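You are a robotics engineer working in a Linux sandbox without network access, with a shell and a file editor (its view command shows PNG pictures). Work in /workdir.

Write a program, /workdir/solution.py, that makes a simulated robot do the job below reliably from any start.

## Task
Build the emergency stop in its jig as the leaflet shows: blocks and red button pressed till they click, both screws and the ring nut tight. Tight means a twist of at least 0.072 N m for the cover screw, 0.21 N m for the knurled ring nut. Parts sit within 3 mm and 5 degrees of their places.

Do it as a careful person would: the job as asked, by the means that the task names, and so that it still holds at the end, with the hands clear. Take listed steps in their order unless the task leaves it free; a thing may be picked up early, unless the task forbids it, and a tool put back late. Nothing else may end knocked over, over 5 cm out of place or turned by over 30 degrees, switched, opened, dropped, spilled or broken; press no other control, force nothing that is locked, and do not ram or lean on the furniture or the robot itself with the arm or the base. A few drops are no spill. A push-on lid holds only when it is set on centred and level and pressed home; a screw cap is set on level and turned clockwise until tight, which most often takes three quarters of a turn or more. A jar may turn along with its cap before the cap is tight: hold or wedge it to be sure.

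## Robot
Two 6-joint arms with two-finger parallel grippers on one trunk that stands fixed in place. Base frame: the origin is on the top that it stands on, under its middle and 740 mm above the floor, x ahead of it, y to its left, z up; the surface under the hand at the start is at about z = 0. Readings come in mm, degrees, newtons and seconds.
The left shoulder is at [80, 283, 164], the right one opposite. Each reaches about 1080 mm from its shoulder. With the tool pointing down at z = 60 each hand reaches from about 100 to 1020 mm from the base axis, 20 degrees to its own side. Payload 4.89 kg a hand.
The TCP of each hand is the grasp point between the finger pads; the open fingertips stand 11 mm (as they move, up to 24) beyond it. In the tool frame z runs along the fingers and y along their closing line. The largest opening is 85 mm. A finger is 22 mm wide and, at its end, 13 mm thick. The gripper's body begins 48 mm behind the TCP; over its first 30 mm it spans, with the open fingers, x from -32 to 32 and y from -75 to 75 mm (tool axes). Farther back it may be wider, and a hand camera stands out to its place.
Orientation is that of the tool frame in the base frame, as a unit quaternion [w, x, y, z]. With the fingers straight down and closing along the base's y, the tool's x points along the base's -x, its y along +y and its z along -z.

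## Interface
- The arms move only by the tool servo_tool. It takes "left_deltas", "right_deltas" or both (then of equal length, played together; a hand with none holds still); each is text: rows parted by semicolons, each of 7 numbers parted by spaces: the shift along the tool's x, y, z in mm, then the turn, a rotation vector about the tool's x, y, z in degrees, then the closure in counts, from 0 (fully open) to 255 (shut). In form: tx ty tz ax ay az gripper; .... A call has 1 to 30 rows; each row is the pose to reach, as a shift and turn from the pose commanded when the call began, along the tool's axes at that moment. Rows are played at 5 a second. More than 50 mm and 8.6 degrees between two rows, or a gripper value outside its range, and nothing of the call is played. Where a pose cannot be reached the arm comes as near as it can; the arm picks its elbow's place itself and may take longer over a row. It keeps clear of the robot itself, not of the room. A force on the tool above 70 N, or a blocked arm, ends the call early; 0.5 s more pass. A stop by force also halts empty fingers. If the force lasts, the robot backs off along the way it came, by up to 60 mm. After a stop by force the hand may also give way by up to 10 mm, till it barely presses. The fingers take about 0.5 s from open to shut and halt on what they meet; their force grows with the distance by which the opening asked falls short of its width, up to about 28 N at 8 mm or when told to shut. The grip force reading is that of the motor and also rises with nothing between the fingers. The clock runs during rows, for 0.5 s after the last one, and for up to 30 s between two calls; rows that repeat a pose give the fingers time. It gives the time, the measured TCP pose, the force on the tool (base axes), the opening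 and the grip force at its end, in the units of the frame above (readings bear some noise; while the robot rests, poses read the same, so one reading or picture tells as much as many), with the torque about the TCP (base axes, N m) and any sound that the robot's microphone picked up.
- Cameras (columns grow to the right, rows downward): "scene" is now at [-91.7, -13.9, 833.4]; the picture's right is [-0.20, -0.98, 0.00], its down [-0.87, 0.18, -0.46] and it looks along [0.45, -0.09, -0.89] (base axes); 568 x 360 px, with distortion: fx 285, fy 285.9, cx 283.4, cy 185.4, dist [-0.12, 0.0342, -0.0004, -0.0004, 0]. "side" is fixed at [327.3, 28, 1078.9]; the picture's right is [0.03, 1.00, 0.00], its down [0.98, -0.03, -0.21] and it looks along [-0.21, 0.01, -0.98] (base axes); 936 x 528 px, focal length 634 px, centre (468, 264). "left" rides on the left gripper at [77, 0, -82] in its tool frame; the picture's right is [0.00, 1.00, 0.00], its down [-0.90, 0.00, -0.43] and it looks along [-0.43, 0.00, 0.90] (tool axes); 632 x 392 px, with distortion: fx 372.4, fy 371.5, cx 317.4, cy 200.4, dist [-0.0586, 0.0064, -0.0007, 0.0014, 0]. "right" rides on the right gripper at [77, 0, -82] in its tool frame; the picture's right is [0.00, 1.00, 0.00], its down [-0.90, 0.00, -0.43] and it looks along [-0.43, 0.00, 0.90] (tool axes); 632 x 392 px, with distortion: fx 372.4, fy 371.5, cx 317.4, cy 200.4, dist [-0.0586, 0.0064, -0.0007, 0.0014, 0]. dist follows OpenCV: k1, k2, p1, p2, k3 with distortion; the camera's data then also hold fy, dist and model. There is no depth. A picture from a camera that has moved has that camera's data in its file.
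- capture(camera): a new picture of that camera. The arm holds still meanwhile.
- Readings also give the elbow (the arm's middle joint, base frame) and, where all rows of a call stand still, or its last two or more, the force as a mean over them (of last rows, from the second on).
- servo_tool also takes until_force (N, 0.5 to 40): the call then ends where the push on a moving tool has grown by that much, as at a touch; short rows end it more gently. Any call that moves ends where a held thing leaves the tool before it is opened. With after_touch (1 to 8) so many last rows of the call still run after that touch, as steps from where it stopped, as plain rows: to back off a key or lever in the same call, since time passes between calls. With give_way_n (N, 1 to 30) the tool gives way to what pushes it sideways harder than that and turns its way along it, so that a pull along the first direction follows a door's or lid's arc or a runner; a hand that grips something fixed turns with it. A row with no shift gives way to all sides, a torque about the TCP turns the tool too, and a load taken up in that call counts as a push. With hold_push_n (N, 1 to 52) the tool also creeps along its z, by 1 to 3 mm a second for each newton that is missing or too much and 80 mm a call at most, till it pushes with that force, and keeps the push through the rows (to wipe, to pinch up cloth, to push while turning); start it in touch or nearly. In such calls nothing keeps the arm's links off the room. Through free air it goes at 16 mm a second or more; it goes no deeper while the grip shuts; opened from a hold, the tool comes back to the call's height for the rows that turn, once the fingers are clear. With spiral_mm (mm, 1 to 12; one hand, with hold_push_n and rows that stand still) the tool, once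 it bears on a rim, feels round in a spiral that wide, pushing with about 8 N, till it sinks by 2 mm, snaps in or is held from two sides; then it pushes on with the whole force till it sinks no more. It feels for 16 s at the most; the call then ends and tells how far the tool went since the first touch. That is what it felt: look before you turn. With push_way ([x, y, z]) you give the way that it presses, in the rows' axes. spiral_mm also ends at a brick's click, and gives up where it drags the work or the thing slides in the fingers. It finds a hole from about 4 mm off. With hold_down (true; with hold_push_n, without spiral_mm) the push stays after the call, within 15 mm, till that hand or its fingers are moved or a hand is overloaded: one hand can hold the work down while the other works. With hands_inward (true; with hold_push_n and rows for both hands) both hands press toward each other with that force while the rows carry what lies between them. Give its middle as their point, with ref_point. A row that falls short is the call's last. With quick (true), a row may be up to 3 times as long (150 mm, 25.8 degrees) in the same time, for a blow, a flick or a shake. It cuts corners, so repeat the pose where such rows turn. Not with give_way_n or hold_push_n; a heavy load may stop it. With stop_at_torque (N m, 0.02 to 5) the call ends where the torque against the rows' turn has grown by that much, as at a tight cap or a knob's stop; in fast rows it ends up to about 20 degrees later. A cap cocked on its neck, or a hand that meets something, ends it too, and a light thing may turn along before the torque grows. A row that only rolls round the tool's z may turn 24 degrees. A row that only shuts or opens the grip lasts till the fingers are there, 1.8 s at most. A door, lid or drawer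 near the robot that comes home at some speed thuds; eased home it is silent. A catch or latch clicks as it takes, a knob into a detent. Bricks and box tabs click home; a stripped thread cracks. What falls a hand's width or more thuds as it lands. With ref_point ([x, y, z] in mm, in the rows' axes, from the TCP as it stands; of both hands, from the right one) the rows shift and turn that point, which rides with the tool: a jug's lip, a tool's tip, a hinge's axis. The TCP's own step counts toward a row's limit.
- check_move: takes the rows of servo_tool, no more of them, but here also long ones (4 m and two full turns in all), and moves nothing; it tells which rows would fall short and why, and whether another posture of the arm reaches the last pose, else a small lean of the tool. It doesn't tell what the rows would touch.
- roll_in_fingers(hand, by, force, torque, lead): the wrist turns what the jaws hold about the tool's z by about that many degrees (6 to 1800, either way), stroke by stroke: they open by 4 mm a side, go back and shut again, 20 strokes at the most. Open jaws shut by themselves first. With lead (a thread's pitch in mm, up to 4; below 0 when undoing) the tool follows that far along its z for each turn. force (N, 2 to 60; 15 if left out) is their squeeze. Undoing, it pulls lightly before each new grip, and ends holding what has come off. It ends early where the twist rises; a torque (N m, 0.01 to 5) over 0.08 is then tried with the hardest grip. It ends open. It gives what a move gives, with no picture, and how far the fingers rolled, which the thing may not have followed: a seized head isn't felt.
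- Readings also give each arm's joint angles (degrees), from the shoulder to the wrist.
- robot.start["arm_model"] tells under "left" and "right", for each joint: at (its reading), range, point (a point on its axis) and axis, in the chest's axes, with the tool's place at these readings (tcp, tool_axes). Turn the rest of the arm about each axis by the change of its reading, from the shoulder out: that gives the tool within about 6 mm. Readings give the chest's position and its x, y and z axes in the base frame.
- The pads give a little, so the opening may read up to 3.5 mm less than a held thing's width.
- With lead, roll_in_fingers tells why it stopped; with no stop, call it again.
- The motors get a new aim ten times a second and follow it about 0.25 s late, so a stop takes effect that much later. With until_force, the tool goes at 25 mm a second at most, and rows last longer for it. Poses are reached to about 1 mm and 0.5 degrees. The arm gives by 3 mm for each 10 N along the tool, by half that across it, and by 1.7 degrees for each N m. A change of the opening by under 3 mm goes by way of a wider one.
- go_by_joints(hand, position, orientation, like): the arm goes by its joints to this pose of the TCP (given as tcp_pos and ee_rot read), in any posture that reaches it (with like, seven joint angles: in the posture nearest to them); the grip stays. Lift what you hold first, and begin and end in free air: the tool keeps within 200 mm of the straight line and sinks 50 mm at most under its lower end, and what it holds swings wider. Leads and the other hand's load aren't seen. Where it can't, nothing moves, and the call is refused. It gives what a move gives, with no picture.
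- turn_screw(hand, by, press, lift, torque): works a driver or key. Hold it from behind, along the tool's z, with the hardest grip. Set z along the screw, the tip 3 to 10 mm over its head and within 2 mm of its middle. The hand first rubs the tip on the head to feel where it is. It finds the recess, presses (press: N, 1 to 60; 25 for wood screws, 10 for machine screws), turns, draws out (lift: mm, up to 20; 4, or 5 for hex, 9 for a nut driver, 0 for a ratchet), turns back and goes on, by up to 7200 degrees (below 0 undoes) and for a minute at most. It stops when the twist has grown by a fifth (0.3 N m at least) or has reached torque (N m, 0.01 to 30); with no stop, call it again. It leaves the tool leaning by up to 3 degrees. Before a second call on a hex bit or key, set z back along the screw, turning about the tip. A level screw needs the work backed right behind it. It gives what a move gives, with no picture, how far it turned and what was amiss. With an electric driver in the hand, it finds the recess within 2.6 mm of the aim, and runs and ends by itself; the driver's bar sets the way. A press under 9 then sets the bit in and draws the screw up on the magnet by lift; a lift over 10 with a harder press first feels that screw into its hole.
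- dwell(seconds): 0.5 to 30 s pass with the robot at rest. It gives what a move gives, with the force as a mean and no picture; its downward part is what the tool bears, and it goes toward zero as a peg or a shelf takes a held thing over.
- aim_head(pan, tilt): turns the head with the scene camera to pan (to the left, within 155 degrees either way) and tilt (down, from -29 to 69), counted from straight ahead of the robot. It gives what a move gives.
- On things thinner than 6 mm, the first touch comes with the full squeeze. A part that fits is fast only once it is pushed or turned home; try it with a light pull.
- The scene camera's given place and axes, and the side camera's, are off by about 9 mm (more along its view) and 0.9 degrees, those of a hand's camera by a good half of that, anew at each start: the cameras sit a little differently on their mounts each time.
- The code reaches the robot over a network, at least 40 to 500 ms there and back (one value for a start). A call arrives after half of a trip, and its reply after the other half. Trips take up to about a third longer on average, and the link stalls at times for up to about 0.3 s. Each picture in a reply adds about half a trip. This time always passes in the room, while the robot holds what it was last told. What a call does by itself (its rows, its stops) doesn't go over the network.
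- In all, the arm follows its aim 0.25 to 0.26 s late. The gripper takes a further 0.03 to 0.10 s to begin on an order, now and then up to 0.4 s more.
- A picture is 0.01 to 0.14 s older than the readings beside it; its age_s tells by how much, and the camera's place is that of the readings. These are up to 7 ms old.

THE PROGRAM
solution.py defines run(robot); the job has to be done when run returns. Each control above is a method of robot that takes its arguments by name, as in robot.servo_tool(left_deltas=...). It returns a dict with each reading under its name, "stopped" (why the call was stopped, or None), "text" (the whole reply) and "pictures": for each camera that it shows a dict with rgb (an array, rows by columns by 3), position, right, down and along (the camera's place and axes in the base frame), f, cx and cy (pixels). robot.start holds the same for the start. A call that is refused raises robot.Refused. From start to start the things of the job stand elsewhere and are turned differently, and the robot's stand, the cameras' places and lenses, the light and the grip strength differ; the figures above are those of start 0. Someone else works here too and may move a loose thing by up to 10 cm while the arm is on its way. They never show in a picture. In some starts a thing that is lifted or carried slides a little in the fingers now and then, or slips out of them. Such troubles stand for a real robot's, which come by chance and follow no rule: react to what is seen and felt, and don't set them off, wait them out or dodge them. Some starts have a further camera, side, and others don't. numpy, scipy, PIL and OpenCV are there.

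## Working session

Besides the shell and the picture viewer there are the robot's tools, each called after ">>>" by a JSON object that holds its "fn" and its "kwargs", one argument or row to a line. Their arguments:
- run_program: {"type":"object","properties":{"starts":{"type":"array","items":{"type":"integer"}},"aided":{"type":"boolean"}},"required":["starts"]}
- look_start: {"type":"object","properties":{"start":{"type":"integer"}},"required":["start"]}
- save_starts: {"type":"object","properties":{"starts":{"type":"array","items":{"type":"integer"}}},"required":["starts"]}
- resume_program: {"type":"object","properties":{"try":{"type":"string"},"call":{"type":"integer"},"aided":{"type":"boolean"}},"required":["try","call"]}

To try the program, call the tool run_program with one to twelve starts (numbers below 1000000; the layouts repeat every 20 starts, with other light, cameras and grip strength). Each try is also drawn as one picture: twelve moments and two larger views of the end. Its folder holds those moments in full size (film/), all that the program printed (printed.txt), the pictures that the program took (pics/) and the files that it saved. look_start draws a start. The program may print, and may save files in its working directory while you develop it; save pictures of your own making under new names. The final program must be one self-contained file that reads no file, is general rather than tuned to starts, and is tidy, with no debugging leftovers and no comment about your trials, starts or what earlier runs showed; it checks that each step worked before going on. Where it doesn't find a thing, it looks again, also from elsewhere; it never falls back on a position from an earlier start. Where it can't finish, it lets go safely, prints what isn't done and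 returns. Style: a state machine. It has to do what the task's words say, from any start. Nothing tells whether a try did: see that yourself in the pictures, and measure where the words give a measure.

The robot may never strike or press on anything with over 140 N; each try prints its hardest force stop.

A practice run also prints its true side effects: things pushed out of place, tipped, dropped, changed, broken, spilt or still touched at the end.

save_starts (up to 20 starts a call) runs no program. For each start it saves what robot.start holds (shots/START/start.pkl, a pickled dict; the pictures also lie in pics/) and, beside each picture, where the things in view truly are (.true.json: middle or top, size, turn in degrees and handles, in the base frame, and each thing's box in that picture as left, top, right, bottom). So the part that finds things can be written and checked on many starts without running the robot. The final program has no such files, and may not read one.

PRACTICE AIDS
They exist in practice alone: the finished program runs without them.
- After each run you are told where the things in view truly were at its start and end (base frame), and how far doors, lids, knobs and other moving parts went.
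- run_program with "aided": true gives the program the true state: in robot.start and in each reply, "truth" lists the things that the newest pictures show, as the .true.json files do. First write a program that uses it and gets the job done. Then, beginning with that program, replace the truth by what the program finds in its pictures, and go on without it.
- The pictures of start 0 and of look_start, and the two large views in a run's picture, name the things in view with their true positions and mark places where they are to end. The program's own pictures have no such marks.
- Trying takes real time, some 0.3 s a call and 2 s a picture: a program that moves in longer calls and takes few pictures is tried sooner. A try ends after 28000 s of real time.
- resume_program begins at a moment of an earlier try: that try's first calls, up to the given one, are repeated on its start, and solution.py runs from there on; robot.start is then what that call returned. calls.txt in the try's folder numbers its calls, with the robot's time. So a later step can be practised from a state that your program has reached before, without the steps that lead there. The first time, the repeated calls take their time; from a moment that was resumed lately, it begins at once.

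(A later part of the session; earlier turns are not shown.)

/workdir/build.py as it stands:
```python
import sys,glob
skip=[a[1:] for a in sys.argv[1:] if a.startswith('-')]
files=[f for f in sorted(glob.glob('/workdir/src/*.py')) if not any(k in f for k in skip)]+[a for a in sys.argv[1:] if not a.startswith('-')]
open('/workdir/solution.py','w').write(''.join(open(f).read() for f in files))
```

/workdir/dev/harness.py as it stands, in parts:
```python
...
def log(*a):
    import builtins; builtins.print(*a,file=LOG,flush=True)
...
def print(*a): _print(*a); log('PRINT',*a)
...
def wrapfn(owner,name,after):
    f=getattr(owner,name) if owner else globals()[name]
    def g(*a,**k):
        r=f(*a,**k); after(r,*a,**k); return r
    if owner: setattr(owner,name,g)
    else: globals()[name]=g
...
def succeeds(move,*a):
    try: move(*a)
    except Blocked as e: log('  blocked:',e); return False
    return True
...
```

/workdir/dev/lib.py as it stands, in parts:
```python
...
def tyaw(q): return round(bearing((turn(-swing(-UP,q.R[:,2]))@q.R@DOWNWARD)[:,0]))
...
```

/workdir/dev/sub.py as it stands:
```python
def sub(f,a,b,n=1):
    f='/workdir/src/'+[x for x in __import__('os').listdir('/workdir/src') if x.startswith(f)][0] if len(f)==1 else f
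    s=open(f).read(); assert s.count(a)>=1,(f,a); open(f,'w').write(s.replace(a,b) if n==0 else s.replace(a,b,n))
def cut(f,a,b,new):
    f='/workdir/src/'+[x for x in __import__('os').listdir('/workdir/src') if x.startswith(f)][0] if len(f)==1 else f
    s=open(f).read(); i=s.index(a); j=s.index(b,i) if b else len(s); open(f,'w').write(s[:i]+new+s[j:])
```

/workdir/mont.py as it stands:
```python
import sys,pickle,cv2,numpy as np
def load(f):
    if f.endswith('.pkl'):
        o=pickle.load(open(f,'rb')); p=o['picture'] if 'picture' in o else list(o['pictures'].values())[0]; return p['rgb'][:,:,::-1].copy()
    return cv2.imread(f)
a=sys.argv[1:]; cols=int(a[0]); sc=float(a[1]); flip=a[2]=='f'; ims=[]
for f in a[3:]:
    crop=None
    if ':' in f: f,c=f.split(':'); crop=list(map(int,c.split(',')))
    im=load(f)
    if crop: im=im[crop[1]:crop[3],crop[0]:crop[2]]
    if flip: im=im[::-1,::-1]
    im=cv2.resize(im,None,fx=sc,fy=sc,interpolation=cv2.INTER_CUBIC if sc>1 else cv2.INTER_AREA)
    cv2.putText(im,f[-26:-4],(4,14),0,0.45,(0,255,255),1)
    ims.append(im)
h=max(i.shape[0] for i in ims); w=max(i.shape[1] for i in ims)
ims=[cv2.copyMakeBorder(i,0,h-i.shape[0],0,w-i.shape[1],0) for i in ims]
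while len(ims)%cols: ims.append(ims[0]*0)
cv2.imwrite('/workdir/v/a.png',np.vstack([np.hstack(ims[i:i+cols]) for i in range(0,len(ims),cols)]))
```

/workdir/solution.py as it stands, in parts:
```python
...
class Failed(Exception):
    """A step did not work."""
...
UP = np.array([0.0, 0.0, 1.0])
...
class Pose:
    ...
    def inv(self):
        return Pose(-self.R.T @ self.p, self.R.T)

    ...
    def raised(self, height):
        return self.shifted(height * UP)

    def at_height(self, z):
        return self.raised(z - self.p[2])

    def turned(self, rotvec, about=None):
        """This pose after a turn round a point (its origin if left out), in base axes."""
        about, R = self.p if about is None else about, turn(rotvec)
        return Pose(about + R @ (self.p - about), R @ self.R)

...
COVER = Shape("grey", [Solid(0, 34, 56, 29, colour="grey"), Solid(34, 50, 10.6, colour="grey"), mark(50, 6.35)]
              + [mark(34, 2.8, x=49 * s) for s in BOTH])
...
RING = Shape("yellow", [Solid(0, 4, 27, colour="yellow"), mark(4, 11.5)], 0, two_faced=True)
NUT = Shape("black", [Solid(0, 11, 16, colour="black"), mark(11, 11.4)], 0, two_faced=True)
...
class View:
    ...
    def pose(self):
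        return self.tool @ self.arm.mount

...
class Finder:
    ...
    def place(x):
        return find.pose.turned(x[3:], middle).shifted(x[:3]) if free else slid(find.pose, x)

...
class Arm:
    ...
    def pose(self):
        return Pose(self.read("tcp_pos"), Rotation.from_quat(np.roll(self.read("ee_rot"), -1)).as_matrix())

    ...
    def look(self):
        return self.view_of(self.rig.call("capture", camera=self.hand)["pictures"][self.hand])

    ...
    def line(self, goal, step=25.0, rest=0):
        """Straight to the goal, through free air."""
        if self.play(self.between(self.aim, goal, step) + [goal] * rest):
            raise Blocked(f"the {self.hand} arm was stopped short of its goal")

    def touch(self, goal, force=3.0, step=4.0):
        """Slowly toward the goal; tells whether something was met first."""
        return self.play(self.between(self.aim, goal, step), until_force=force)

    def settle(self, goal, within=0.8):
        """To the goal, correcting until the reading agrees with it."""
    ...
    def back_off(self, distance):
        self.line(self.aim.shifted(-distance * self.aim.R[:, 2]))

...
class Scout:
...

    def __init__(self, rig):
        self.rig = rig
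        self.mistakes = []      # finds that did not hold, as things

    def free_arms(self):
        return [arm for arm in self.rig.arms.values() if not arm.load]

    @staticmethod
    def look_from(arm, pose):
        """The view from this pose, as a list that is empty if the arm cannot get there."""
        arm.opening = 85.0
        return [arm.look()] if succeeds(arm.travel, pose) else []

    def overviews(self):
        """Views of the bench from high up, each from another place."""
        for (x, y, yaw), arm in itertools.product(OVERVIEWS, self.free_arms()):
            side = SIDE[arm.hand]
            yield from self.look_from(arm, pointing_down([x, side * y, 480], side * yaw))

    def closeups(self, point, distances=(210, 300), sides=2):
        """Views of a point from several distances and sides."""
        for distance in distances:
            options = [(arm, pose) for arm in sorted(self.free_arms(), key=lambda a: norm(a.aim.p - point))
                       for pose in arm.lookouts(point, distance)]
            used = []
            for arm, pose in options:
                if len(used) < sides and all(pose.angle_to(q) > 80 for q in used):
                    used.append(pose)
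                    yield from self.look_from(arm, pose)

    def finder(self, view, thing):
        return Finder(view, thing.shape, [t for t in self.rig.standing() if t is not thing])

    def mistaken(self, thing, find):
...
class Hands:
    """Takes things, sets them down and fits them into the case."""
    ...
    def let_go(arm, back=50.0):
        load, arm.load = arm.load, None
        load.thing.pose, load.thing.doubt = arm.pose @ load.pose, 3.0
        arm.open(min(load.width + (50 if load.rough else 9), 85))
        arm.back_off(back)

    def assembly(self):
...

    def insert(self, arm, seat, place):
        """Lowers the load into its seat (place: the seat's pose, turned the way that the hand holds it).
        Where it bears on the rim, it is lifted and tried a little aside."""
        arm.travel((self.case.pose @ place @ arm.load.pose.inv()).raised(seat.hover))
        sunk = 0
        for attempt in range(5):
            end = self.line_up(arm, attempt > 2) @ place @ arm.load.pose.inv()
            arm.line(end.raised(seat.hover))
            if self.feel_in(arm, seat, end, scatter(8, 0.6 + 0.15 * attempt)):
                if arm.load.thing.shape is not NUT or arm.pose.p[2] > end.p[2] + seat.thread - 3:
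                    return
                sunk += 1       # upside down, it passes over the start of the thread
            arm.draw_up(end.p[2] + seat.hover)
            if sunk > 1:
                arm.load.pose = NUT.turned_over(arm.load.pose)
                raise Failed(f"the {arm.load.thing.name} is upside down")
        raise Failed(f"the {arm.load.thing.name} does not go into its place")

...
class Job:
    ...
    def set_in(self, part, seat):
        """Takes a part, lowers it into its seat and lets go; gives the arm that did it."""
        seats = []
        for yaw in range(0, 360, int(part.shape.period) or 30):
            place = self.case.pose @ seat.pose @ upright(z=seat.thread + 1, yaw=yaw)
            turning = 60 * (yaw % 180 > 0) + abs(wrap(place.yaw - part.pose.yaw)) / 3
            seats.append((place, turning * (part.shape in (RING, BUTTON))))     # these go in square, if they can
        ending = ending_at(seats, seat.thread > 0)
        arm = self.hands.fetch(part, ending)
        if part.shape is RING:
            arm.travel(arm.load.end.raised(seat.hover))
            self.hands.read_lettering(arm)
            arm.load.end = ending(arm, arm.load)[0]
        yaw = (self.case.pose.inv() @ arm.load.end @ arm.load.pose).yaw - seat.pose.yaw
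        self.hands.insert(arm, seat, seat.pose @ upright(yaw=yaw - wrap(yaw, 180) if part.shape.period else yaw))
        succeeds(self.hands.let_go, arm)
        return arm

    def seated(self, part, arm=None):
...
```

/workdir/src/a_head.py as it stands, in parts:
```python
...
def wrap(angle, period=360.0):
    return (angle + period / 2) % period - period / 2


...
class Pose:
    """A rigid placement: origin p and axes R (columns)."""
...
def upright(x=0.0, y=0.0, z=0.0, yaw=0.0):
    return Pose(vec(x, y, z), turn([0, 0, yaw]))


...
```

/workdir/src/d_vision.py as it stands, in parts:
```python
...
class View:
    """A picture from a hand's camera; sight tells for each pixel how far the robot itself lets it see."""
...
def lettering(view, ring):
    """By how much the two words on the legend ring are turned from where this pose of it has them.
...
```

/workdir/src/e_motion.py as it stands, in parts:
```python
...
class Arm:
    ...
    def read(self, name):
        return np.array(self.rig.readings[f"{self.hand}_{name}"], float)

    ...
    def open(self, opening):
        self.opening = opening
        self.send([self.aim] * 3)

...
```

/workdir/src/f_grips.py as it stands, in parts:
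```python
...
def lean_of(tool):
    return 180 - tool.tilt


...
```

```bash
cd /workdir; sed -n '/STEP COVER/,/STEP FIRST_SCREW/p' runs/049_start8/log.txt | sed 's/  */ /g' | cut -c1-190 | head -40; grep -l "has left the" runs/*/printed.txt | while read f; do echo $f $(grep -c "has left the" $f); done | grep -v -E "04[5789]_|05[01]_" | tail -40
```

```text
STEP COVER call 41 t128 real 142
 grip cover left y-46 l0 w58 o76.0 c12 end [170.1 -49.8 63. ] y90 l0
 #42 t135 servo r n18 [-162.3 -232.9 430.6] y14 l0.2 F[0.5 0.5 0.8] w85.0 g0 
 #43 t141 servo l n20 [ 85.3 -219.2 106.6] y-46 l0.3 F[-0.2 -0.8 -0.8] w76.6 g0 
 #44 pic p016 left
 confirm cover [ 85.6 -219.4 25. ] y-45.8 t0 TRUE [ 85. -219. 25.] y134.0 t0 err [ 0.6 -0.4 0. ]
 #45 t149 servo l n19 [ 85.7 -219.5 32. ] y-46 l0.3 F[ 0. -0.4 -0.3] w76.6 g0 {'until_force': 4} 
 #46 t151 servo l n3 [ 85.7 -219.8 32.4] y-46 l0.3 F[0.7 1.4 4. ] w58.0 g39 
 #47 t153 servo l n5 [ 86.2 -219.2 77.5] y-46 l0.1 F[-0.4 -0.3 -2. ] w58.0 g38 
 #48 t157 servo l n19 [ 137.6 -116.1 91.6] y36 l0.5 F[ 0.3 -0.6 0.2] w0.2 g30 stopped in row 12 (left hand): the held thing left the tool; the commanded pose is now the measured one
PRINT Trouble with COVER: the cover has left the left hand
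STEP COVER call 49 t158 real 169
 #50 t160 servo l n3 [ 135. -115. 114.2] y30 l0.2 F[-0.2 0.7 0.2] w84.8 g0 
 #51 pic p017 left
 spot cover (array([ 129.5, -172.2, 25. ]), 160, 0)
 #52 t164 servo l n4 [ 121.1 -175.5 158.1] y30 l0.2 F[-0.6 -0.9 -0.2] w84.8 g0 
 #53 pic p018 left
 #54 t169 servo l n20 [ 127.3 -178.2 157.6] y-129 l0.1 F[0.2 0.1 0.3] w84.8 g0 
 #55 t173 servo l n16 [ 131.9 -180.2 157.9] y120 l0.2 F[-0.2 -0.3 0.3] w84.8 g0 
 #56 pic p019 left
 #57 t179 servo l n21 [ 126.8 -165.5 158.3] y-75 l0.2 F[-0.5 -1. 0.1] w84.8 g0 
 #58 t181 servo l n4 [ 127.1 -163.6 158.1] y-60 l0.3 F[-0.3 0.5 -0.3] w84.8 g0 
 #59 pic p020 left
 examine cover [ 129.8 -172.2 25. ] y160.1 t0 TRUE [ 130. -172. 25.] y160.0 t0 err [-0.2 -0.2 0. ]
 grip cover left y-20 l8 w58 o76.0 c46 end [170. -63.2 62.9] y-90 l8
 #60 t204 servo l n9 [ 152.8 -180. 105.7] y-20 l8.0 F[0.2 0.3 0. ] w75.8 g0 
 #61 pic p021 left
 confirm cover [ 129.7 -172.1 25. ] y160.2 t0 TRUE [ 130. -172. 25.] y160.0 t0 err [-0.3 -0.1 0. ]
 #62 t212 servo l n19 [ 142.1 -176.8 31.2] y-20 l8.0 F[ 0.8 -0.3 0. ] w75.8 g0 {'until_force': 4} 
 #63 t213 servo l n3 [ 142.6 -176.8 32.9] y-20 l8.0 F[-0.6 -0.2 1.2] w57.9 g38 
 #64 t215 servo l n5 [ 141.9 -177. 77. ] y-20 l8.0 F[ 0.5 0.2 -1.9] w57.9 g39 
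 #65 t219 servo l n12 [169.6 -62.4 101.2] y-90 l8.0 F[-0.5 -0.2 -0.9] w57.9 g38 
 #66 pic p022 left
 held cover d[ 0.4 -0.1 2. ] rot[-0.1 2.2 -0. ] a0.75 at[10.2 -0. 34.8] tilt 2.3 TRUE [170. -49. 93.] y90.0 t0 err [-0.4 0.5 0.1]
 case [0.0, 0.0, 0.0] 0.0
 #67 t221 servo l n1 [170.5 -62.7 103.3] y-90 l5.7 F[ 0.3 0.3 -0.2] w57.9 g39 
 #68 t223 servo l n9 [170.4 -63.8 70.8] y-90 l5.7 F[-0.6 -0.3 -0.9] w57.9 g39 {'until_force': 3.0} 
 #69 t224 servo l n1 [170.4 -63.9 71. ] y-90 l5.7 F[-1.2 0. -0.5] w57.9 g39 
 #70 t227 servo l n10 [170.4 -63.8 63.9] y-90 l6.2 F[ 0.1 0.5 -0.7] w57.9 g39 {'until_force': 10} stopped in row 10 (left hand): the force on the tool changed by as much as was asked; the co
 TAP cover True from [ 0.3 -0.5 7.3] to [ 0.3 -0.1 0.4] tool[-0.1 0.3 -0. ]
runs/034_start2/printed.txt 1
runs/036_start3/printed.txt 1
runs/036_start6/printed.txt 2
runs/038_start3/printed.txt 2
runs/038_start6/printed.txt 1
runs/039_start13/printed.txt 1
runs/039_start15/printed.txt 1
runs/039_start16/printed.txt 1
runs/040_start103/printed.txt 3
runs/040_start108/printed.txt 1
runs/040_start11/printed.txt 1
runs/040_start16/printed.txt 1
runs/040_start18/printed.txt 1
runs/040_start2/printed.txt 1
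runs/040_start8/printed.txt 1
runs/042_start205/printed.txt 2
runs/042_start207/printed.txt 1
runs/042_start208/printed.txt 1
runs/042_start209/printed.txt 1
runs/042_start210/printed.txt 1
runs/042_start211/printed.txt 1
runs/043_start14/printed.txt 1
runs/043_start3/printed.txt 2
runs/043_start8/printed.txt 1
runs/044_start212/printed.txt 1
runs/044_start220/printed.txt 1
runs/044_start221/printed.txt 1
runs/044_start223/printed.txt 1
runs/046_start228/printed.txt 1
runs/052_start236/printed.txt 1
runs/052_start239/printed.txt 1
runs/052_start240/printed.txt 2
runs/052_start243/printed.txt 3
runs/052_start244/printed.txt 1
runs/052_start246/printed.txt 1
```

```bash
cd /workdir/runs/052_start238/pics; python3 ../../../mont.py 2 1 n 221_left.png 229_left.png 262_left.png 264_left.png 275_right.png 292_left.png
```

```text
(no output)
```

View /workdir/v/a.png

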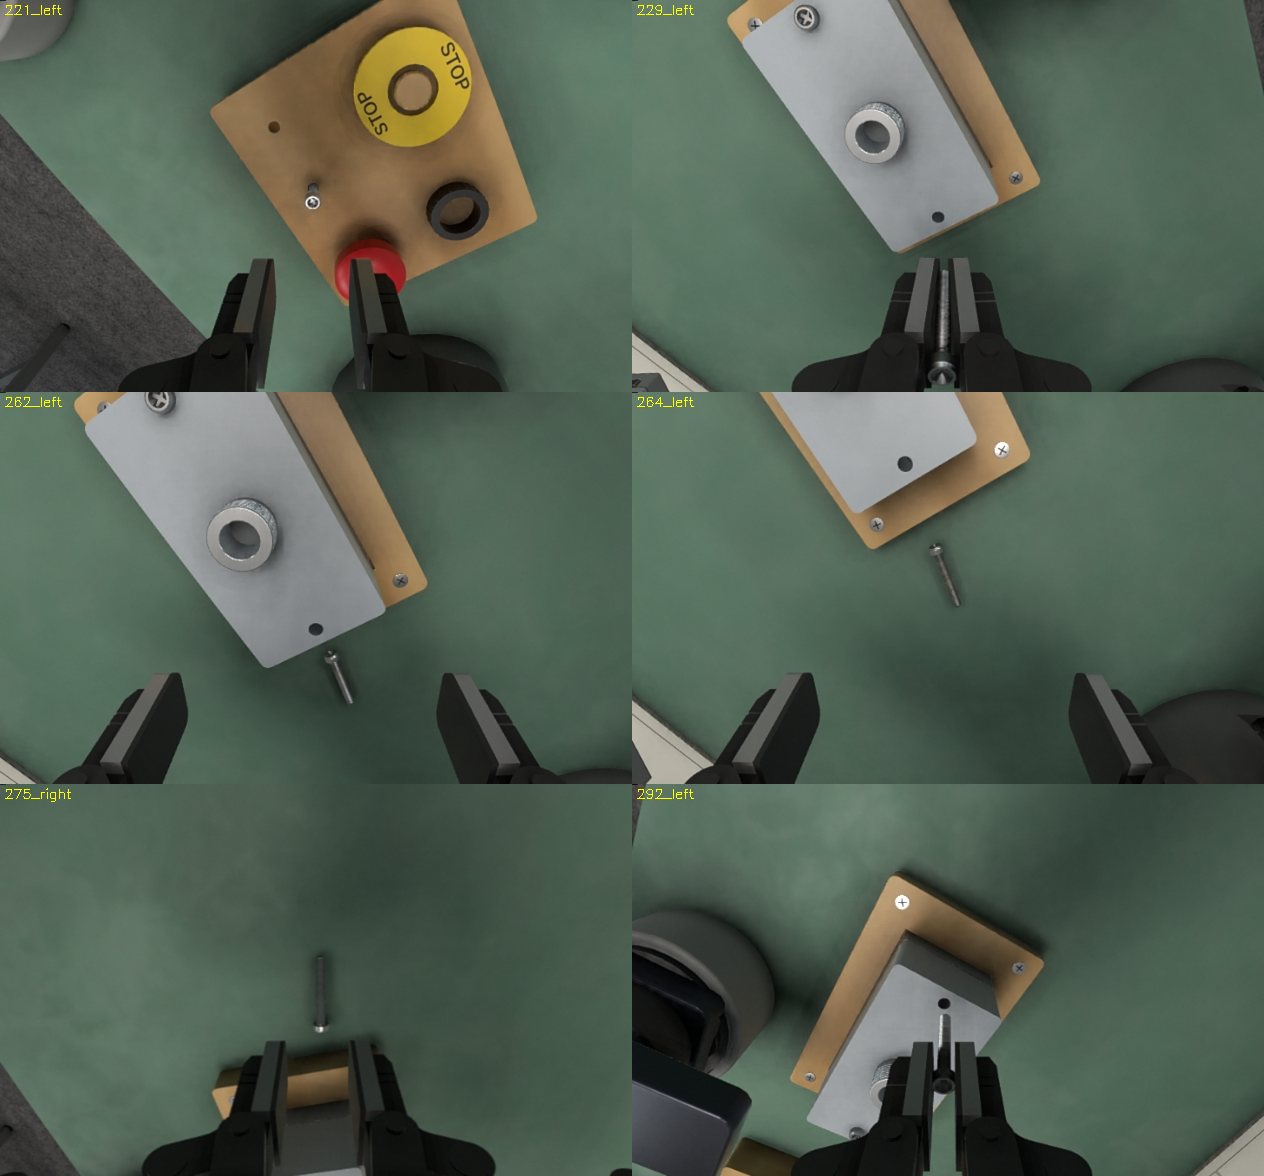

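```bash
cd /workdir; grep -n "^def fit_held" -A24 src/d_vision.py; grep -n "^def best_fit" -A22 src/d_vision.py; sed -n '/^class View/,/^class Sighting/p' src/d_vision.py | head -60; cat runs/052_start238/pics/229_left.json; cat dev/lib.py | head -30; grep -h "held .* screw" runs/04[0-9]_*/log.txt runs/05[01]_*/log.txt 2>/dev/null | grep -v driver | sed 's/.* a\([0-9.]*\) at.*/\1/' | sort | awk '{a[NR]=$1} END{print NR; for(i=1;i<=25;i++) printf a[i]" "; print ""; print a[int(NR/2)]}'
```

```text
212:def fit_held(view, shape, pose, search):
213-    """The pose in the tool frame of a thing between the pads, and its agreement.
214-    With search, it may have slid or swung by several mm."""
215-    pivot, down = vec(0, 0, 15), -view.tool.R[2] * (1, 0, 1)
216-    step = math.degrees(2.5 / norm(pose.apply(shape.corners) - pivot).max())    # moves its far end by 2.5 mm
217-
218-    def held(x):
219-        return pose.turned(step * x[3:6], pivot).shifted(x[:3] + 2.5 * x[6] * down)
220-
221-    sighting = Sighting(view, shape, lambda x: (view.arm.mount, held(x)))
222-    x, agreement = best_fit(sighting, (0.5, 0.3, 0.5, 0.3, 0.3, 0.15, 0.1), [np.zeros(7)])
223-    if search and agreement < 0.7:
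224-        starts = sorted(itertools.product(range(-3, 4), range(-1, 4)), key=lambda s: abs(s[0]) + abs(s[1]))
225-        other = best_fit(sighting, (0.5, 0.3, 0.5, 0.5, 2, 0.15, 2), [(0, 0, 0, 0, a, 0, b) for a, b in starts])
226-        if other[0][6] < 3.6 and other[1] - 0.015 * (abs(other[0][4]) + abs(other[0][6])) > agreement + 0.05:
227-            x, agreement = other
228-    return held(x), agreement
229-
230-
231-def fit_height(view, shape, seat, covers):
232-    """How far a part stands above its seat, and how well the edges then agree."""
233-    sighting = Sighting(view, shape, lambda x: (view.pose, seat.shifted(x)), covers)
234-    x, agreement = best_fit(sighting, (0.3, 0.3, 4), [z * UP for z in (0, 2.5, 5, 8)])
235-    return x[2], agreement
236-
192:def best_fit(sighting, spread, starts, reaches=(3, 2, 1.5)):
193-    """Fits from one start after another, till the edges agree well; gives the best unknowns and agreement."""
194-    best = None, -1.0
195-    for start in starts:
196-        x, (agreement,) = fit_edges([sighting], spread, reaches, np.array(start, float))
197-        if agreement > best[1] + 0.03:
198-            best = x, agreement
199-        if agreement > 0.7:
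200-            break
201-    return best
202-
203-
204-def refine(view, shape, pose, covers=()):
205-    """The pose on the bench that fits the picture's edges best, and how well they agree."""
206-    eye = view.pose
207-    starts = [0 * UP] + [norm(eye.p - pose.p) / 60 * toward(pose.yaw + a) for a in (0, 180, 90, 270)]
208-    x, agreement = best_fit(Sighting(view, shape, lambda x: (eye, slid(pose, x)), covers), (4, 4, 8), starts)
209-    return slid(pose, x), agreement
210-
211-
212-def fit_held(view, shape, pose, search):
213-    """The pose in the tool frame of a thing between the pads, and its agreement.
214-    With search, it may have slid or swung by several mm."""
class View:
    """A picture from a hand's camera; sight tells for each pixel how far the robot itself lets it see."""

    def __init__(self, picture, arm, robot_spheres):
        self.rgb, self.arm, self.tool = picture["rgb"].astype(np.float32), arm, arm.pose
        self.size = vec(*self.rgb.shape[1::-1])
        self.focal = vec(picture["f"], picture.get("fy", picture["f"]))
        self.centre = vec(picture["cx"], picture["cy"])
        self.dist = np.array(picture.get("dist", np.zeros(5)), float)
        fingers = self.paint(self.tool.apply(s.corners) for s in finger_solids(arm.width))
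        self.sight = np.full(fingers.shape, np.inf, np.float32)
        spheres = zip(self.pose.inv().apply(robot_spheres[0]), robot_spheres[1])
        for centre, radius in sorted(spheres, key=lambda s: -s[0][2]):
            if centre[2] > 1.5 * radius and norm(centre[:2]) < 1.3 * centre[2] + radius:
                u, v = self.pixels(centre[None])[0]
                cv2.circle(self.sight, (int(u), int(v)), int(self.focal[0] * (radius + 14) / centre[2]),
                           centre[2] - 0.3 * radius, -1)
        self.sight[cv2.dilate(fingers, np.ones((5, 5), np.uint8)) > 0] = 0
        self.blind = np.isfinite(self.sight).astype(np.uint8)

    @property
    def pose(self):
        return self.tool @ self.arm.mount

    @cached_property
    def colours(self):
        """Masks of the colours, judged against the green of the bench."""
        rgb = cv2.GaussianBlur(self.rgb, (0, 0), 0.8) + 4
        greenish = 3 * rgb[..., 1] > 1.1 * rgb.sum(2)
        bench = np.median(rgb[greenish], axis=0) if greenish.mean() > 0.01 else vec(80, 100, 86)
        r, g, b = np.log(rgb / bench).transpose(2, 0, 1)
        light, r, b = (r + g + b) / 3, r - g, b - g
        red = (r > 0.42) & (r + 0.6 * b > 0.5)
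        neutral = (np.hypot(r - 0.2, b - 0.14) < 0.13) & (r + b > 0.17) & (self.blind == 0)
        return {"bench": np.hypot(r, b) < 0.1, "red": red, "green": (r + b < -0.16) & (r < 0),
                "yellow": (b < -0.42) & (np.abs(r - 0.33) < 0.18) & (light > -0.5) | (b < -0.8) & (r > 0.1) & ~red,
                "wood": (r > 0.22) & (r - b > 0.36) & ~red, "blue": (b - 0.5 * r > 0.28) & (self.blind == 0),
                "grey": neutral, "white": neutral & (light > -0.3) & (r - b > 0.08),
                "steel": (r - b < 0.36) & (r + b > 0.17) & (b < 0.25) & ~red & (self.blind == 0),
                "black": (neutral & (light < 0.2)) | ((light < -1) & (r > 0.1) & ~red & (self.blind == 0))}

    def dark_spots(self, size):
        """A mask of what is darker than its surroundings and narrower than so many pixels."""
        light = cv2.GaussianBlur(self.rgb.sum(2), (0, 0), 0.8)
        return light < 0.78 * cv2.morphologyEx(light, cv2.MORPH_CLOSE, np.ones((size, size), np.uint8))

    def pixels(self, points):
        """Where points given in the camera's frame show."""
        k1, k2, p1, p2, k3 = self.dist
        x, y = (points[:, :2] / np.maximum(points[:, 2:], 5)).T
        r = np.minimum(x * x + y * y, 2.0)
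        gain = 1 + r * (k1 + r * (k2 + r * k3))
        return np.c_[x * gain + 2 * p1 * x * y + p2 * (r + 2 * x * x),
                     y * gain + 2 * p2 * x * y + p1 * (r + 2 * y * y)] * self.focal + self.centre

    def project(self, points):
        return self.pixels(self.pose.inv().apply(points))

    def hit(self, pixel, z):
        """The point at height z that shows at this pixel, or None."""
{"position": [89.6, 34.9, 213.2], "right": [-0.8667, 0.4987, 0.0009], "down": [0.4501, 0.7814, 0.4322], "along": [0.2149, 0.3751, -0.9018], "f": 372.4, "cx": 317.4, "cy": 200.4, "fy": 371.5, "dist": [-0.0586, 0.0064, -0.0007, 0.0014, 0], "model": "radial", "age_s": 0.122}import glob,os,json,pickle,time,sys
for f in sorted(glob.glob('/workdir/src/*.py'))+['/workdir/dev/truth.py']: exec(compile(open(f).read(),f,'exec'))
np.set_printoptions(precision=2,suppress=True,linewidth=170)
class Fake:
    """Kinematic stand-in for the robot."""
    class Refused(Exception): pass
    def __init__(s,start):
        s.start=start; s.now=dict(start); s.n=0; s.rows=0
    def servo_tool(s,**kw):
        s.n+=1
        for h in SIDE:
            if h+'_deltas' in kw:
                rows=np.array([r.split() for r in kw[h+'_deltas'].split(';')],float); s.rows+=len(rows)
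                P=[Pose(vec(0,0,0),np.eye(3))]+[Pose(r[:3],turn(r[3:6])) for r in rows]
                for a,b in zip(P,P[1:]): assert norm(a.p-b.p)<50 and a.angle_to(b)<8.6,(norm(a.p-b.p),a.angle_to(b))
                q=Pose(np.array(s.now[h+'_tcp_pos']),Rotation.from_quat(np.roll(s.now[h+'_ee_rot'],-1)).as_matrix())@P[-1]
                s.now[h+'_tcp_pos']=list(q.p); s.now[h+'_ee_rot']=list(np.roll(Rotation.from_matrix(q.R).as_quat(),1)); s.now[h+'_width']=85-rows[-1,6]/3
        s.now['stopped']=None; s.now['text']=''
        return dict(s.now)
def start_truth(s):
    T=[]
    for f in glob.glob(f'/workdir/shots/{s}/pics/*.true.json'): T+=json.load(open(f))['things']
    return T
def tyaw(q): return round(bearing((turn(-swing(-UP,q.R[:,2]))@q.R@DOWNWARD)[:,0]))
def rundir(s): return glob.glob(f'/workdir/runs/03[012]_start{s}')[0]
DRV={2:(57,198,78),3:(256,-220,-103),8:(31,228,77),11:(99,131,89),15:(265,-199,-99),16:(81,238,72),17:(23,206,63)}
LEAF={2:(-196,-12,90),8:(-177,-96,90),16:(-174,49,86),17:(-189,82,94)}
def load_rig(s):
    st=pickle.load(open(rundir(s)+'/start.pkl','rb')); T=start_truth(s)
    if s in DRV: T.append(dict(name='driver',centre=[*DRV[s][:2],15],yaw=DRV[s][2]))
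125
0.17 0.33 0.37 0.38 0.39 0.39 0.39 0.41 0.42 0.44 0.44 0.44 0.47 0.49 0.52 0.53 0.53 0.55 0.58 0.58 0.59 0.59 0.60 0.60 0.60 
0.74
```

```bash
cd /workdir; for s in 239 246 241; do echo == $s; ls runs/052_start$s/pics | grep png | tail -12 | tr '\n' ' '; echo; tail -95 runs/052_start$s/calls.txt | awk '{printf "%s:%.1f%s ", $1, $2-p, ($4=="servo_tool"?"":substr($4,1,4)); p=$2}'; echo; done
```

```text
== 239
431_left.png 435_left.png 442_left.png 444_left.png 452_left.png 454_left.png 463_left.png 498_left.png 504_left.png 512_left.png 514_left.png 516_left.png 
369:956.0 370:1.5 371:1.5 372:1.3 373:2.9 374:5.9 375:2.3 376:0.3capt 377:2.6 378:2.7 379:1.5 380:1.3 381:0.3capt 382:7.8 383:5.1 384:1.3 385:0.2capt 386:5.5 387:0.9 388:0.9 389:1.5 390:1.7 391:2.9 392:0.2capt 393:1.7 394:0.2capt 395:1.0 396:1.6 397:0.9 398:3.5 399:1.6 400:1.2 401:0.2capt 402:4.7 403:0.2capt 404:4.9 405:0.9 406:0.9 407:0.9 408:1.5 409:1.8 410:5.2 411:1.5 412:0.2capt 413:1.1 414:1.5 415:0.9 416:1.5 417:0.9 418:1.0 419:2.6 420:1.6 421:1.3 422:2.5 423:3.0 424:0.9 425:0.9 426:27.4roll 427:1.5 428:0.9 429:27.8roll 430:1.3 431:0.9 432:0.9 433:28.1roll 434:1.5 435:0.9 436:11.9roll 437:1.5 438:1.1 439:12.3roll 440:1.3 441:1.3 442:3.0 443:4.9 444:1.3 445:0.2capt 446:5.1 447:1.0 448:1.7 449:1.8 450:3.3 451:0.2capt 452:1.1 453:1.5 454:1.1 455:4.0 456:1.6 457:1.3 458:0.2capt 459:1.6 460:0.2capt 461:1.5 462:0.2capt 463:2.0 
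== 246
459_left.png 462_left.png 468_left.png 470_left.png 477_left.png 479_left.png 487_left.png 530_left.png 538_left.png 548_left.png 550_left.png 552_left.png 
406:956.7 407:1.5 408:0.9 409:0.1capt 410:7.2 411:1.7 412:0.0capt 413:5.2 414:0.8 415:1.5 416:1.6 417:2.6 418:0.1capt 419:1.4 420:0.0capt 421:0.9 422:1.3 423:0.8 424:3.3 425:1.4 426:1.1 427:0.1capt 428:4.5 429:0.0capt 430:5.0 431:0.7 432:0.8 433:0.7 434:1.4 435:1.6 436:3.5 437:0.1capt 438:0.9 439:1.3 440:0.8 441:2.3 442:1.4 443:1.2 444:1.4 445:2.7 446:0.8 447:0.7 448:0.8 449:0.8 450:0.7 451:0.8 452:0.7 453:27.8roll 454:1.4 455:0.7 456:28.5roll 457:1.4 458:0.8 459:0.7 460:0.8 461:0.8 462:0.7 463:0.8 464:28.1roll 465:1.3 466:0.8 467:0.7 468:0.8 469:11.8roll 470:1.2 471:0.9 472:11.2roll 473:1.3 474:1.2 475:2.7 476:4.3 477:0.1capt 478:4.8 479:0.8 480:0.7 481:0.8 482:1.9 483:1.5 484:3.3 485:0.1capt 486:0.8 487:1.4 488:0.7 489:2.2 490:0.7 491:0.8 492:3.7 493:1.1 494:1.0 495:0.0capt 496:1.4 497:0.1capt 498:1.3 499:0.1capt 500:1.5 
== 241
513_left.png 516_left.png 522_left.png 524_left.png 531_left.png 533_left.png 540_left.png 581_left.png 587_left.png 594_left.png 596_left.png 598_left.png 
451:1078.6 452:1.4 453:1.1 454:2.9 455:5.9 456:2.6 457:0.0capt 458:3.0 459:2.2 460:1.4 461:1.2 462:0.0capt 463:8.3 464:1.8 465:0.1capt 466:5.3 467:0.8 468:1.4 469:1.5 470:2.7 471:0.1capt 472:1.6 473:0.0capt 474:0.9 475:1.4 476:0.8 477:3.3 478:1.4 479:1.0 480:0.1capt 481:4.1 482:0.1capt 483:4.9 484:0.8 485:1.4 486:1.6 487:3.2 488:0.1capt 489:0.9 490:1.3 491:0.8 492:1.7 493:0.8 494:0.7 495:1.6 496:0.8 497:0.7 498:1.6 499:3.8 500:1.4 501:1.0 502:2.5 503:2.7 504:0.8 505:0.8 506:18.9roll 507:1.4 508:4.8 509:0.9 510:18.9roll 511:1.4 512:4.8 513:1.0 514:0.7 515:18.7roll 516:1.2 517:4.8 518:1.0 519:13.0roll 520:1.4 521:1.4 522:11.7roll 523:1.4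 524:1.2 525:2.6 526:2.5 527:0.1capt 528:4.7 529:0.8 530:1.6 531:1.6 532:3.3 533:0.0capt 534:1.1 535:1.4 536:0.7 537:3.9 538:1.2 539:1.0 540:0.1capt 541:1.3 542:0.1capt 543:1.4 544:0.0capt 545:1.5 
```

```bash
cd /workdir/runs; A=052_start239/pics; B=052_start246/pics; python3 ../mont.py 3 0.8 n $A/444_left.png $A/452_left.png $A/463_left.png $A/504_left.png $A/512_left.png $A/516_left.png $B/470_left.png $B/477_left.png $B/487_left.png $B/538_left.png $B/548_left.png $B/552_left.png
```

```text
(no output)
```

View /workdir/v/a.png

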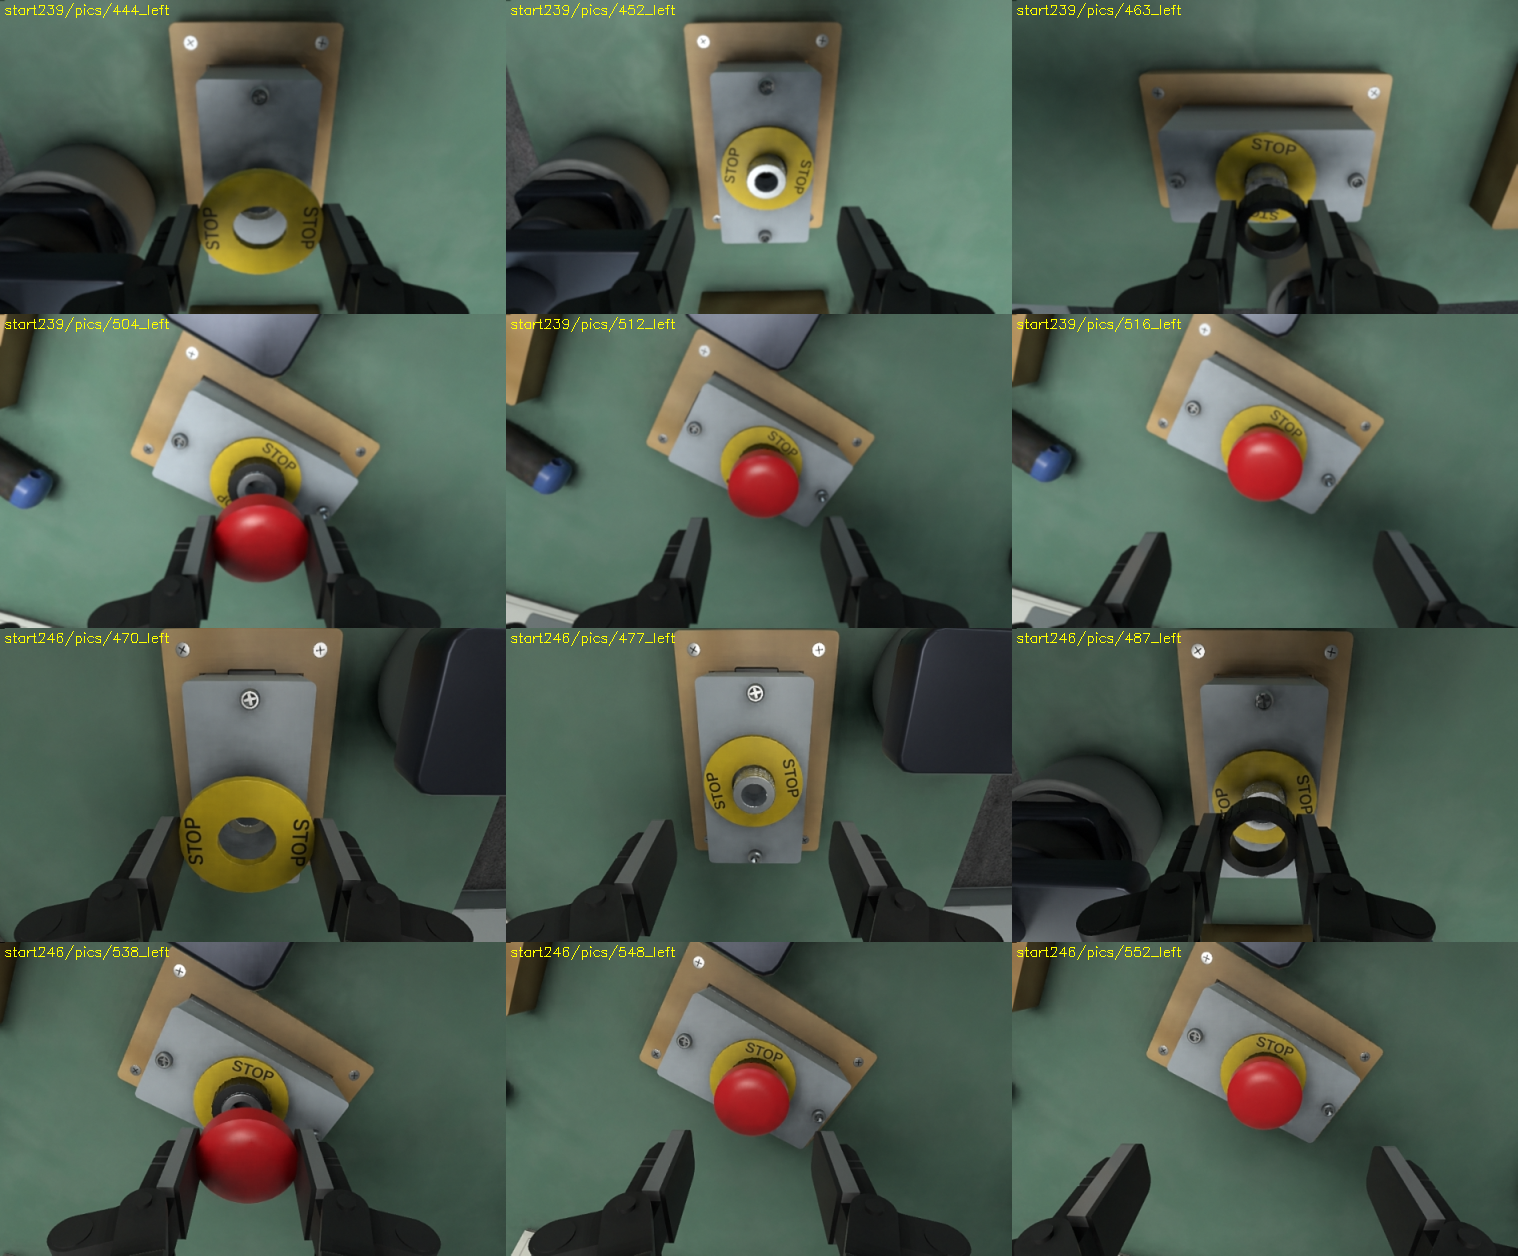

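```bash
cd /workdir; cat dev/loadjob.py | head -40; export OMP_NUM_THREADS=1 OPENBLAS_NUM_THREADS=1; cat > t.py <<'E'
exec(open('/workdir/dev/lib.py').read())
import re
class A: pass
for f in sorted(glob.glob('runs/04[0-9]_*/log.txt')):
    L=open(f).read(); d=os.path.dirname(f)
    for m in re.finditer('TAP legend ring True',L):
        n=re.findall(r'pic (p\d+)',L[m.end():])[:1]
        if not n or not os.path.exists(f'{d}/{n[0]}.pkl'): continue
        o=pickle.load(open(f'{d}/{n[0]}.pkl','rb')); h=o['hand']; r=o['readings']
        T=[t for t in o['truth'] or [] if 'legend' in t['name']]
        if not T: continue
        a=A(); a.pose=Pose(np.array(r[h+'_tcp_pos']),Rotation.from_quat(np.roll(r[h+'_ee_rot'],-1)).as_matrix()); a.width=r[h+'_width']; a.mount=Pose(*o['mount'])
        v=View(o['picture'],a,(np.zeros((0,3)),np.zeros(0)))
        c=T[0]['centre']; out=[]
        for dx,dy in ((0,0),(1,0),(-1,0),(0,1),(0,-1)):
            g=lettering(v,upright(c[0]+dx,c[1]+dy,64,90)); out.append(None if g is None else round(wrap(g+90-T[0]['yaw'],180),1))
        print(d[5:],T[0]['yaw'],T[0].get('tilt'),c[2],'tool',tyaw(a.pose),round(lean_of(a.pose)),'err',out)
E
python3 t.py
```

```text
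def load_job(f):
    d=os.path.dirname(f); robot=Fake(pickle.load(open(d+'/start.pkl','rb')))
    class U(pickle.Unpickler):
        def persistent_load(s,k): return robot if k=='robot' else eval(k)
    job=U(open(f,'rb')).load(); job.rig.deadline=1e9; robot.now.update(job.rig.readings); return job
def job_view(job,f):
    o=pickle.load(open(f,'rb')); job.rig.readings.update(o['readings']); a=job.rig.arms[o['hand']]
    v=a.view_of(o['picture']); v.truth=o.get('truth'); return v
040_start103 -90.0 0 66.0 tool 0 1 err [-0.7, -0.2, -0.5, 0.7, -0.4]
040_start11 89.0 0 66.0 tool -1 0 err [0.3, 0.3, 1.1, 1.1, -0.7]
040_start117 89.0 0 66.0 tool -1 0 err [-0.5, 0.6, -0.1, -0.4, -0.6]
040_start14 -90.0 0 66.0 tool 29 1 err [0.1, 0.1, 0.1, -0.5, 0.5]
040_start19 -90.0 0 66.0 tool 45 1 err [-0.1, 1.1, 0.0, 0.4, 0.3]
040_start3 -90.0 0 66.0 tool 45 1 err [1.5, 1.4, 1.4, 1.2, 0.7]
043_start0 -92.0 0 66.0 tool 60 17 err [0.9, 1.7, 1.4, -0.0, 0.0]
043_start12 75.0 180 99.0 tool -90 0 err [-54.3, -57.6, -56.3, -50.7, -58.3]
043_start12 61.0 180 36.0 tool -90 0 err [-66.4, -78.7, -42.9, -52.7, -57.5]
043_start16 91.0 0 66.0 tool 90 0 err [-0.5, 0.1, 0.8, -0.7, -1.0]
043_start17 89.0 0 66.0 tool 1 16 err [-0.5, 0.2, 0.5, -0.4, 0.6]
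043_start2 90.0 0 66.0 tool 90 1 err [1.1, 1.9, 1.1, 0.2, 1.0]
043_start3 -85.0 0 66.0 tool 142 2 err [0.4, -0.4, 1.3, 0.8, 0.7]
043_start8 90.0 0 66.0 tool 90 1 err [-0.8, 0.4, -0.7, -0.1, 0.0]
043_start9 -90.0 0 66.0 tool 90 1 err [1.4, 1.6, 1.9, 1.6, 1.7]
047_start0 -89.0 0 66.0 tool 90 0 err [0.2, 0.1, -0.1, -0.6, 1.3]
047_start12 -89.0 0 66.0 tool 90 1 err [0.5, 1.2, -0.3, -0.2, 0.4]
047_start14 89.0 0 66.0 tool 119 1 err [1.2, 2.6, 1.9, 1.6, 0.5]
047_start16 90.0 0 66.0 tool 90 1 err [0.5, 0.8, 0.2, -0.4, 0.6]
047_start17 -90.0 0 66.0 tool -82 5 err [0.2, 0.5, -0.2, -0.0, 0.7]
047_start3 -90.0 0 66.0 tool 89 0 err [1.3, 0.1, 1.0, -0.1, 1.4]
047_start5 -91.0 0 66.0 tool 103 5 err [-0.2, -0.4, -0.2, -1.3, -0.1]
047_start8 -90.0 0 66.0 tool -76 0 err [-0.3, -0.7, 0.5, 0.8, -0.5]
047_start9 -90.0 0 66.0 tool 90 0 err [0.9, 1.8, 0.5, 0.5, 0.1]
048_start11 -90.0 0 66.0 tool -165 0 err [-0.3, -0.6, -0.6, -0.7, 0.6]
048_start19 90.0 0 66.0 tool -91 1 err [-0.5, 0.9, 0.5, -0.0, 0.6]
048_start2 90.0 0 66.0 tool 64 9 err [-0.1, 0.5, 0.8, -0.9, -1.0]
048_start7 -90.0 0 66.0 tool -99 1 err [0.3, 0.0, 1.5, 0.7, 0.6]
049_start14 -90.0 0 66.0 tool 90 0 err [0.1, 1.1, 0.3, 0.4, -0.5]
049_start16 90.0 0 66.0 tool 99 0 err [-0.0, 0.7, 0.7, -0.2, 0.1]
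049_start8 91.0 0 66.0 tool 91 1 err [-0.6, 0.8, 0.2, -0.4, -0.6]
```

```bash
cd /workdir; python3 - <<'E'
exec(open('/workdir/dev/sub.py').read())
sub('h','''    def insert(self, arm, seat, place):''','''    @staticmethod
    def square_ring(arm, load, place):
        """The legend ring may spin as it is let go of: pinches and turns it till its words stand square."""
        ring = load.thing.pose.at_height(place.p[2])
        tool = ring.raised(0.5) @ load.pose.inv()
        for _ in range(6):
            angle = lettering(arm.look(), Pose(ring.p, place.R))
            if angle is None or abs(angle) < 2.5:
                return
            half = np.clip(angle / 2, -15, 15) * UP
            if not arm.touch(tool.turned(half, ring.p)):
                arm.settle(tool.turned(half, ring.p))
            arm.open(0)
            arm.line(arm.aim.turned(-2 * half, ring.p))
            arm.open(load.width + 9)
            arm.back_off(50)
        raise Failed(f"the {load.thing.name} does not stay square")

    def insert(self, arm, seat, place):''')
sub('j','''        succeeds(self.hands.let_go, arm)
        return arm
''','''        load = arm.load
        if succeeds(self.hands.let_go, arm) and part.shape is RING:
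            self.hands.square_ring(arm, load, self.case.pose @ seat.pose)
        return arm
''')
E
cat > dev/testE.py <<'E'
ORDER='SURVEY CALIBRATE INVENTORY COVER FIRST_SCREW SECOND_SCREW RING NUT'.split()
PLAN={}
TRIALS={}
_let_go=Hands.let_go
def let_go(arm,back=50.0):
    if arm.load.thing.shape is RING and arm.pose.p[2]>70:
        keep=arm.load.pose; a=RND[0].choice([12,-12,7,-20]); c=(arm.pose@keep).p
        arm.line(arm.aim.turned(a*UP,c)); log('FORCED SPIN',a)
        load=arm.load; _let_go(arm,back); load.thing.pose=load.thing.pose.turned(-a*UP); return
    _let_go(arm,back)
Hands.let_go=staticmethod(let_go)
wrapfn(None,'lettering',lambda r,*a: log(' lettering',r,[t['yaw'] for t in TRUTH['now'] if 'legend' in t['name']]))
E
python3 build.py dev/harness.py dev/droptest.py dev/testE.py; python3 -c "import ast;ast.parse(open('solution.py').read())"
```

```text
(no output)
```

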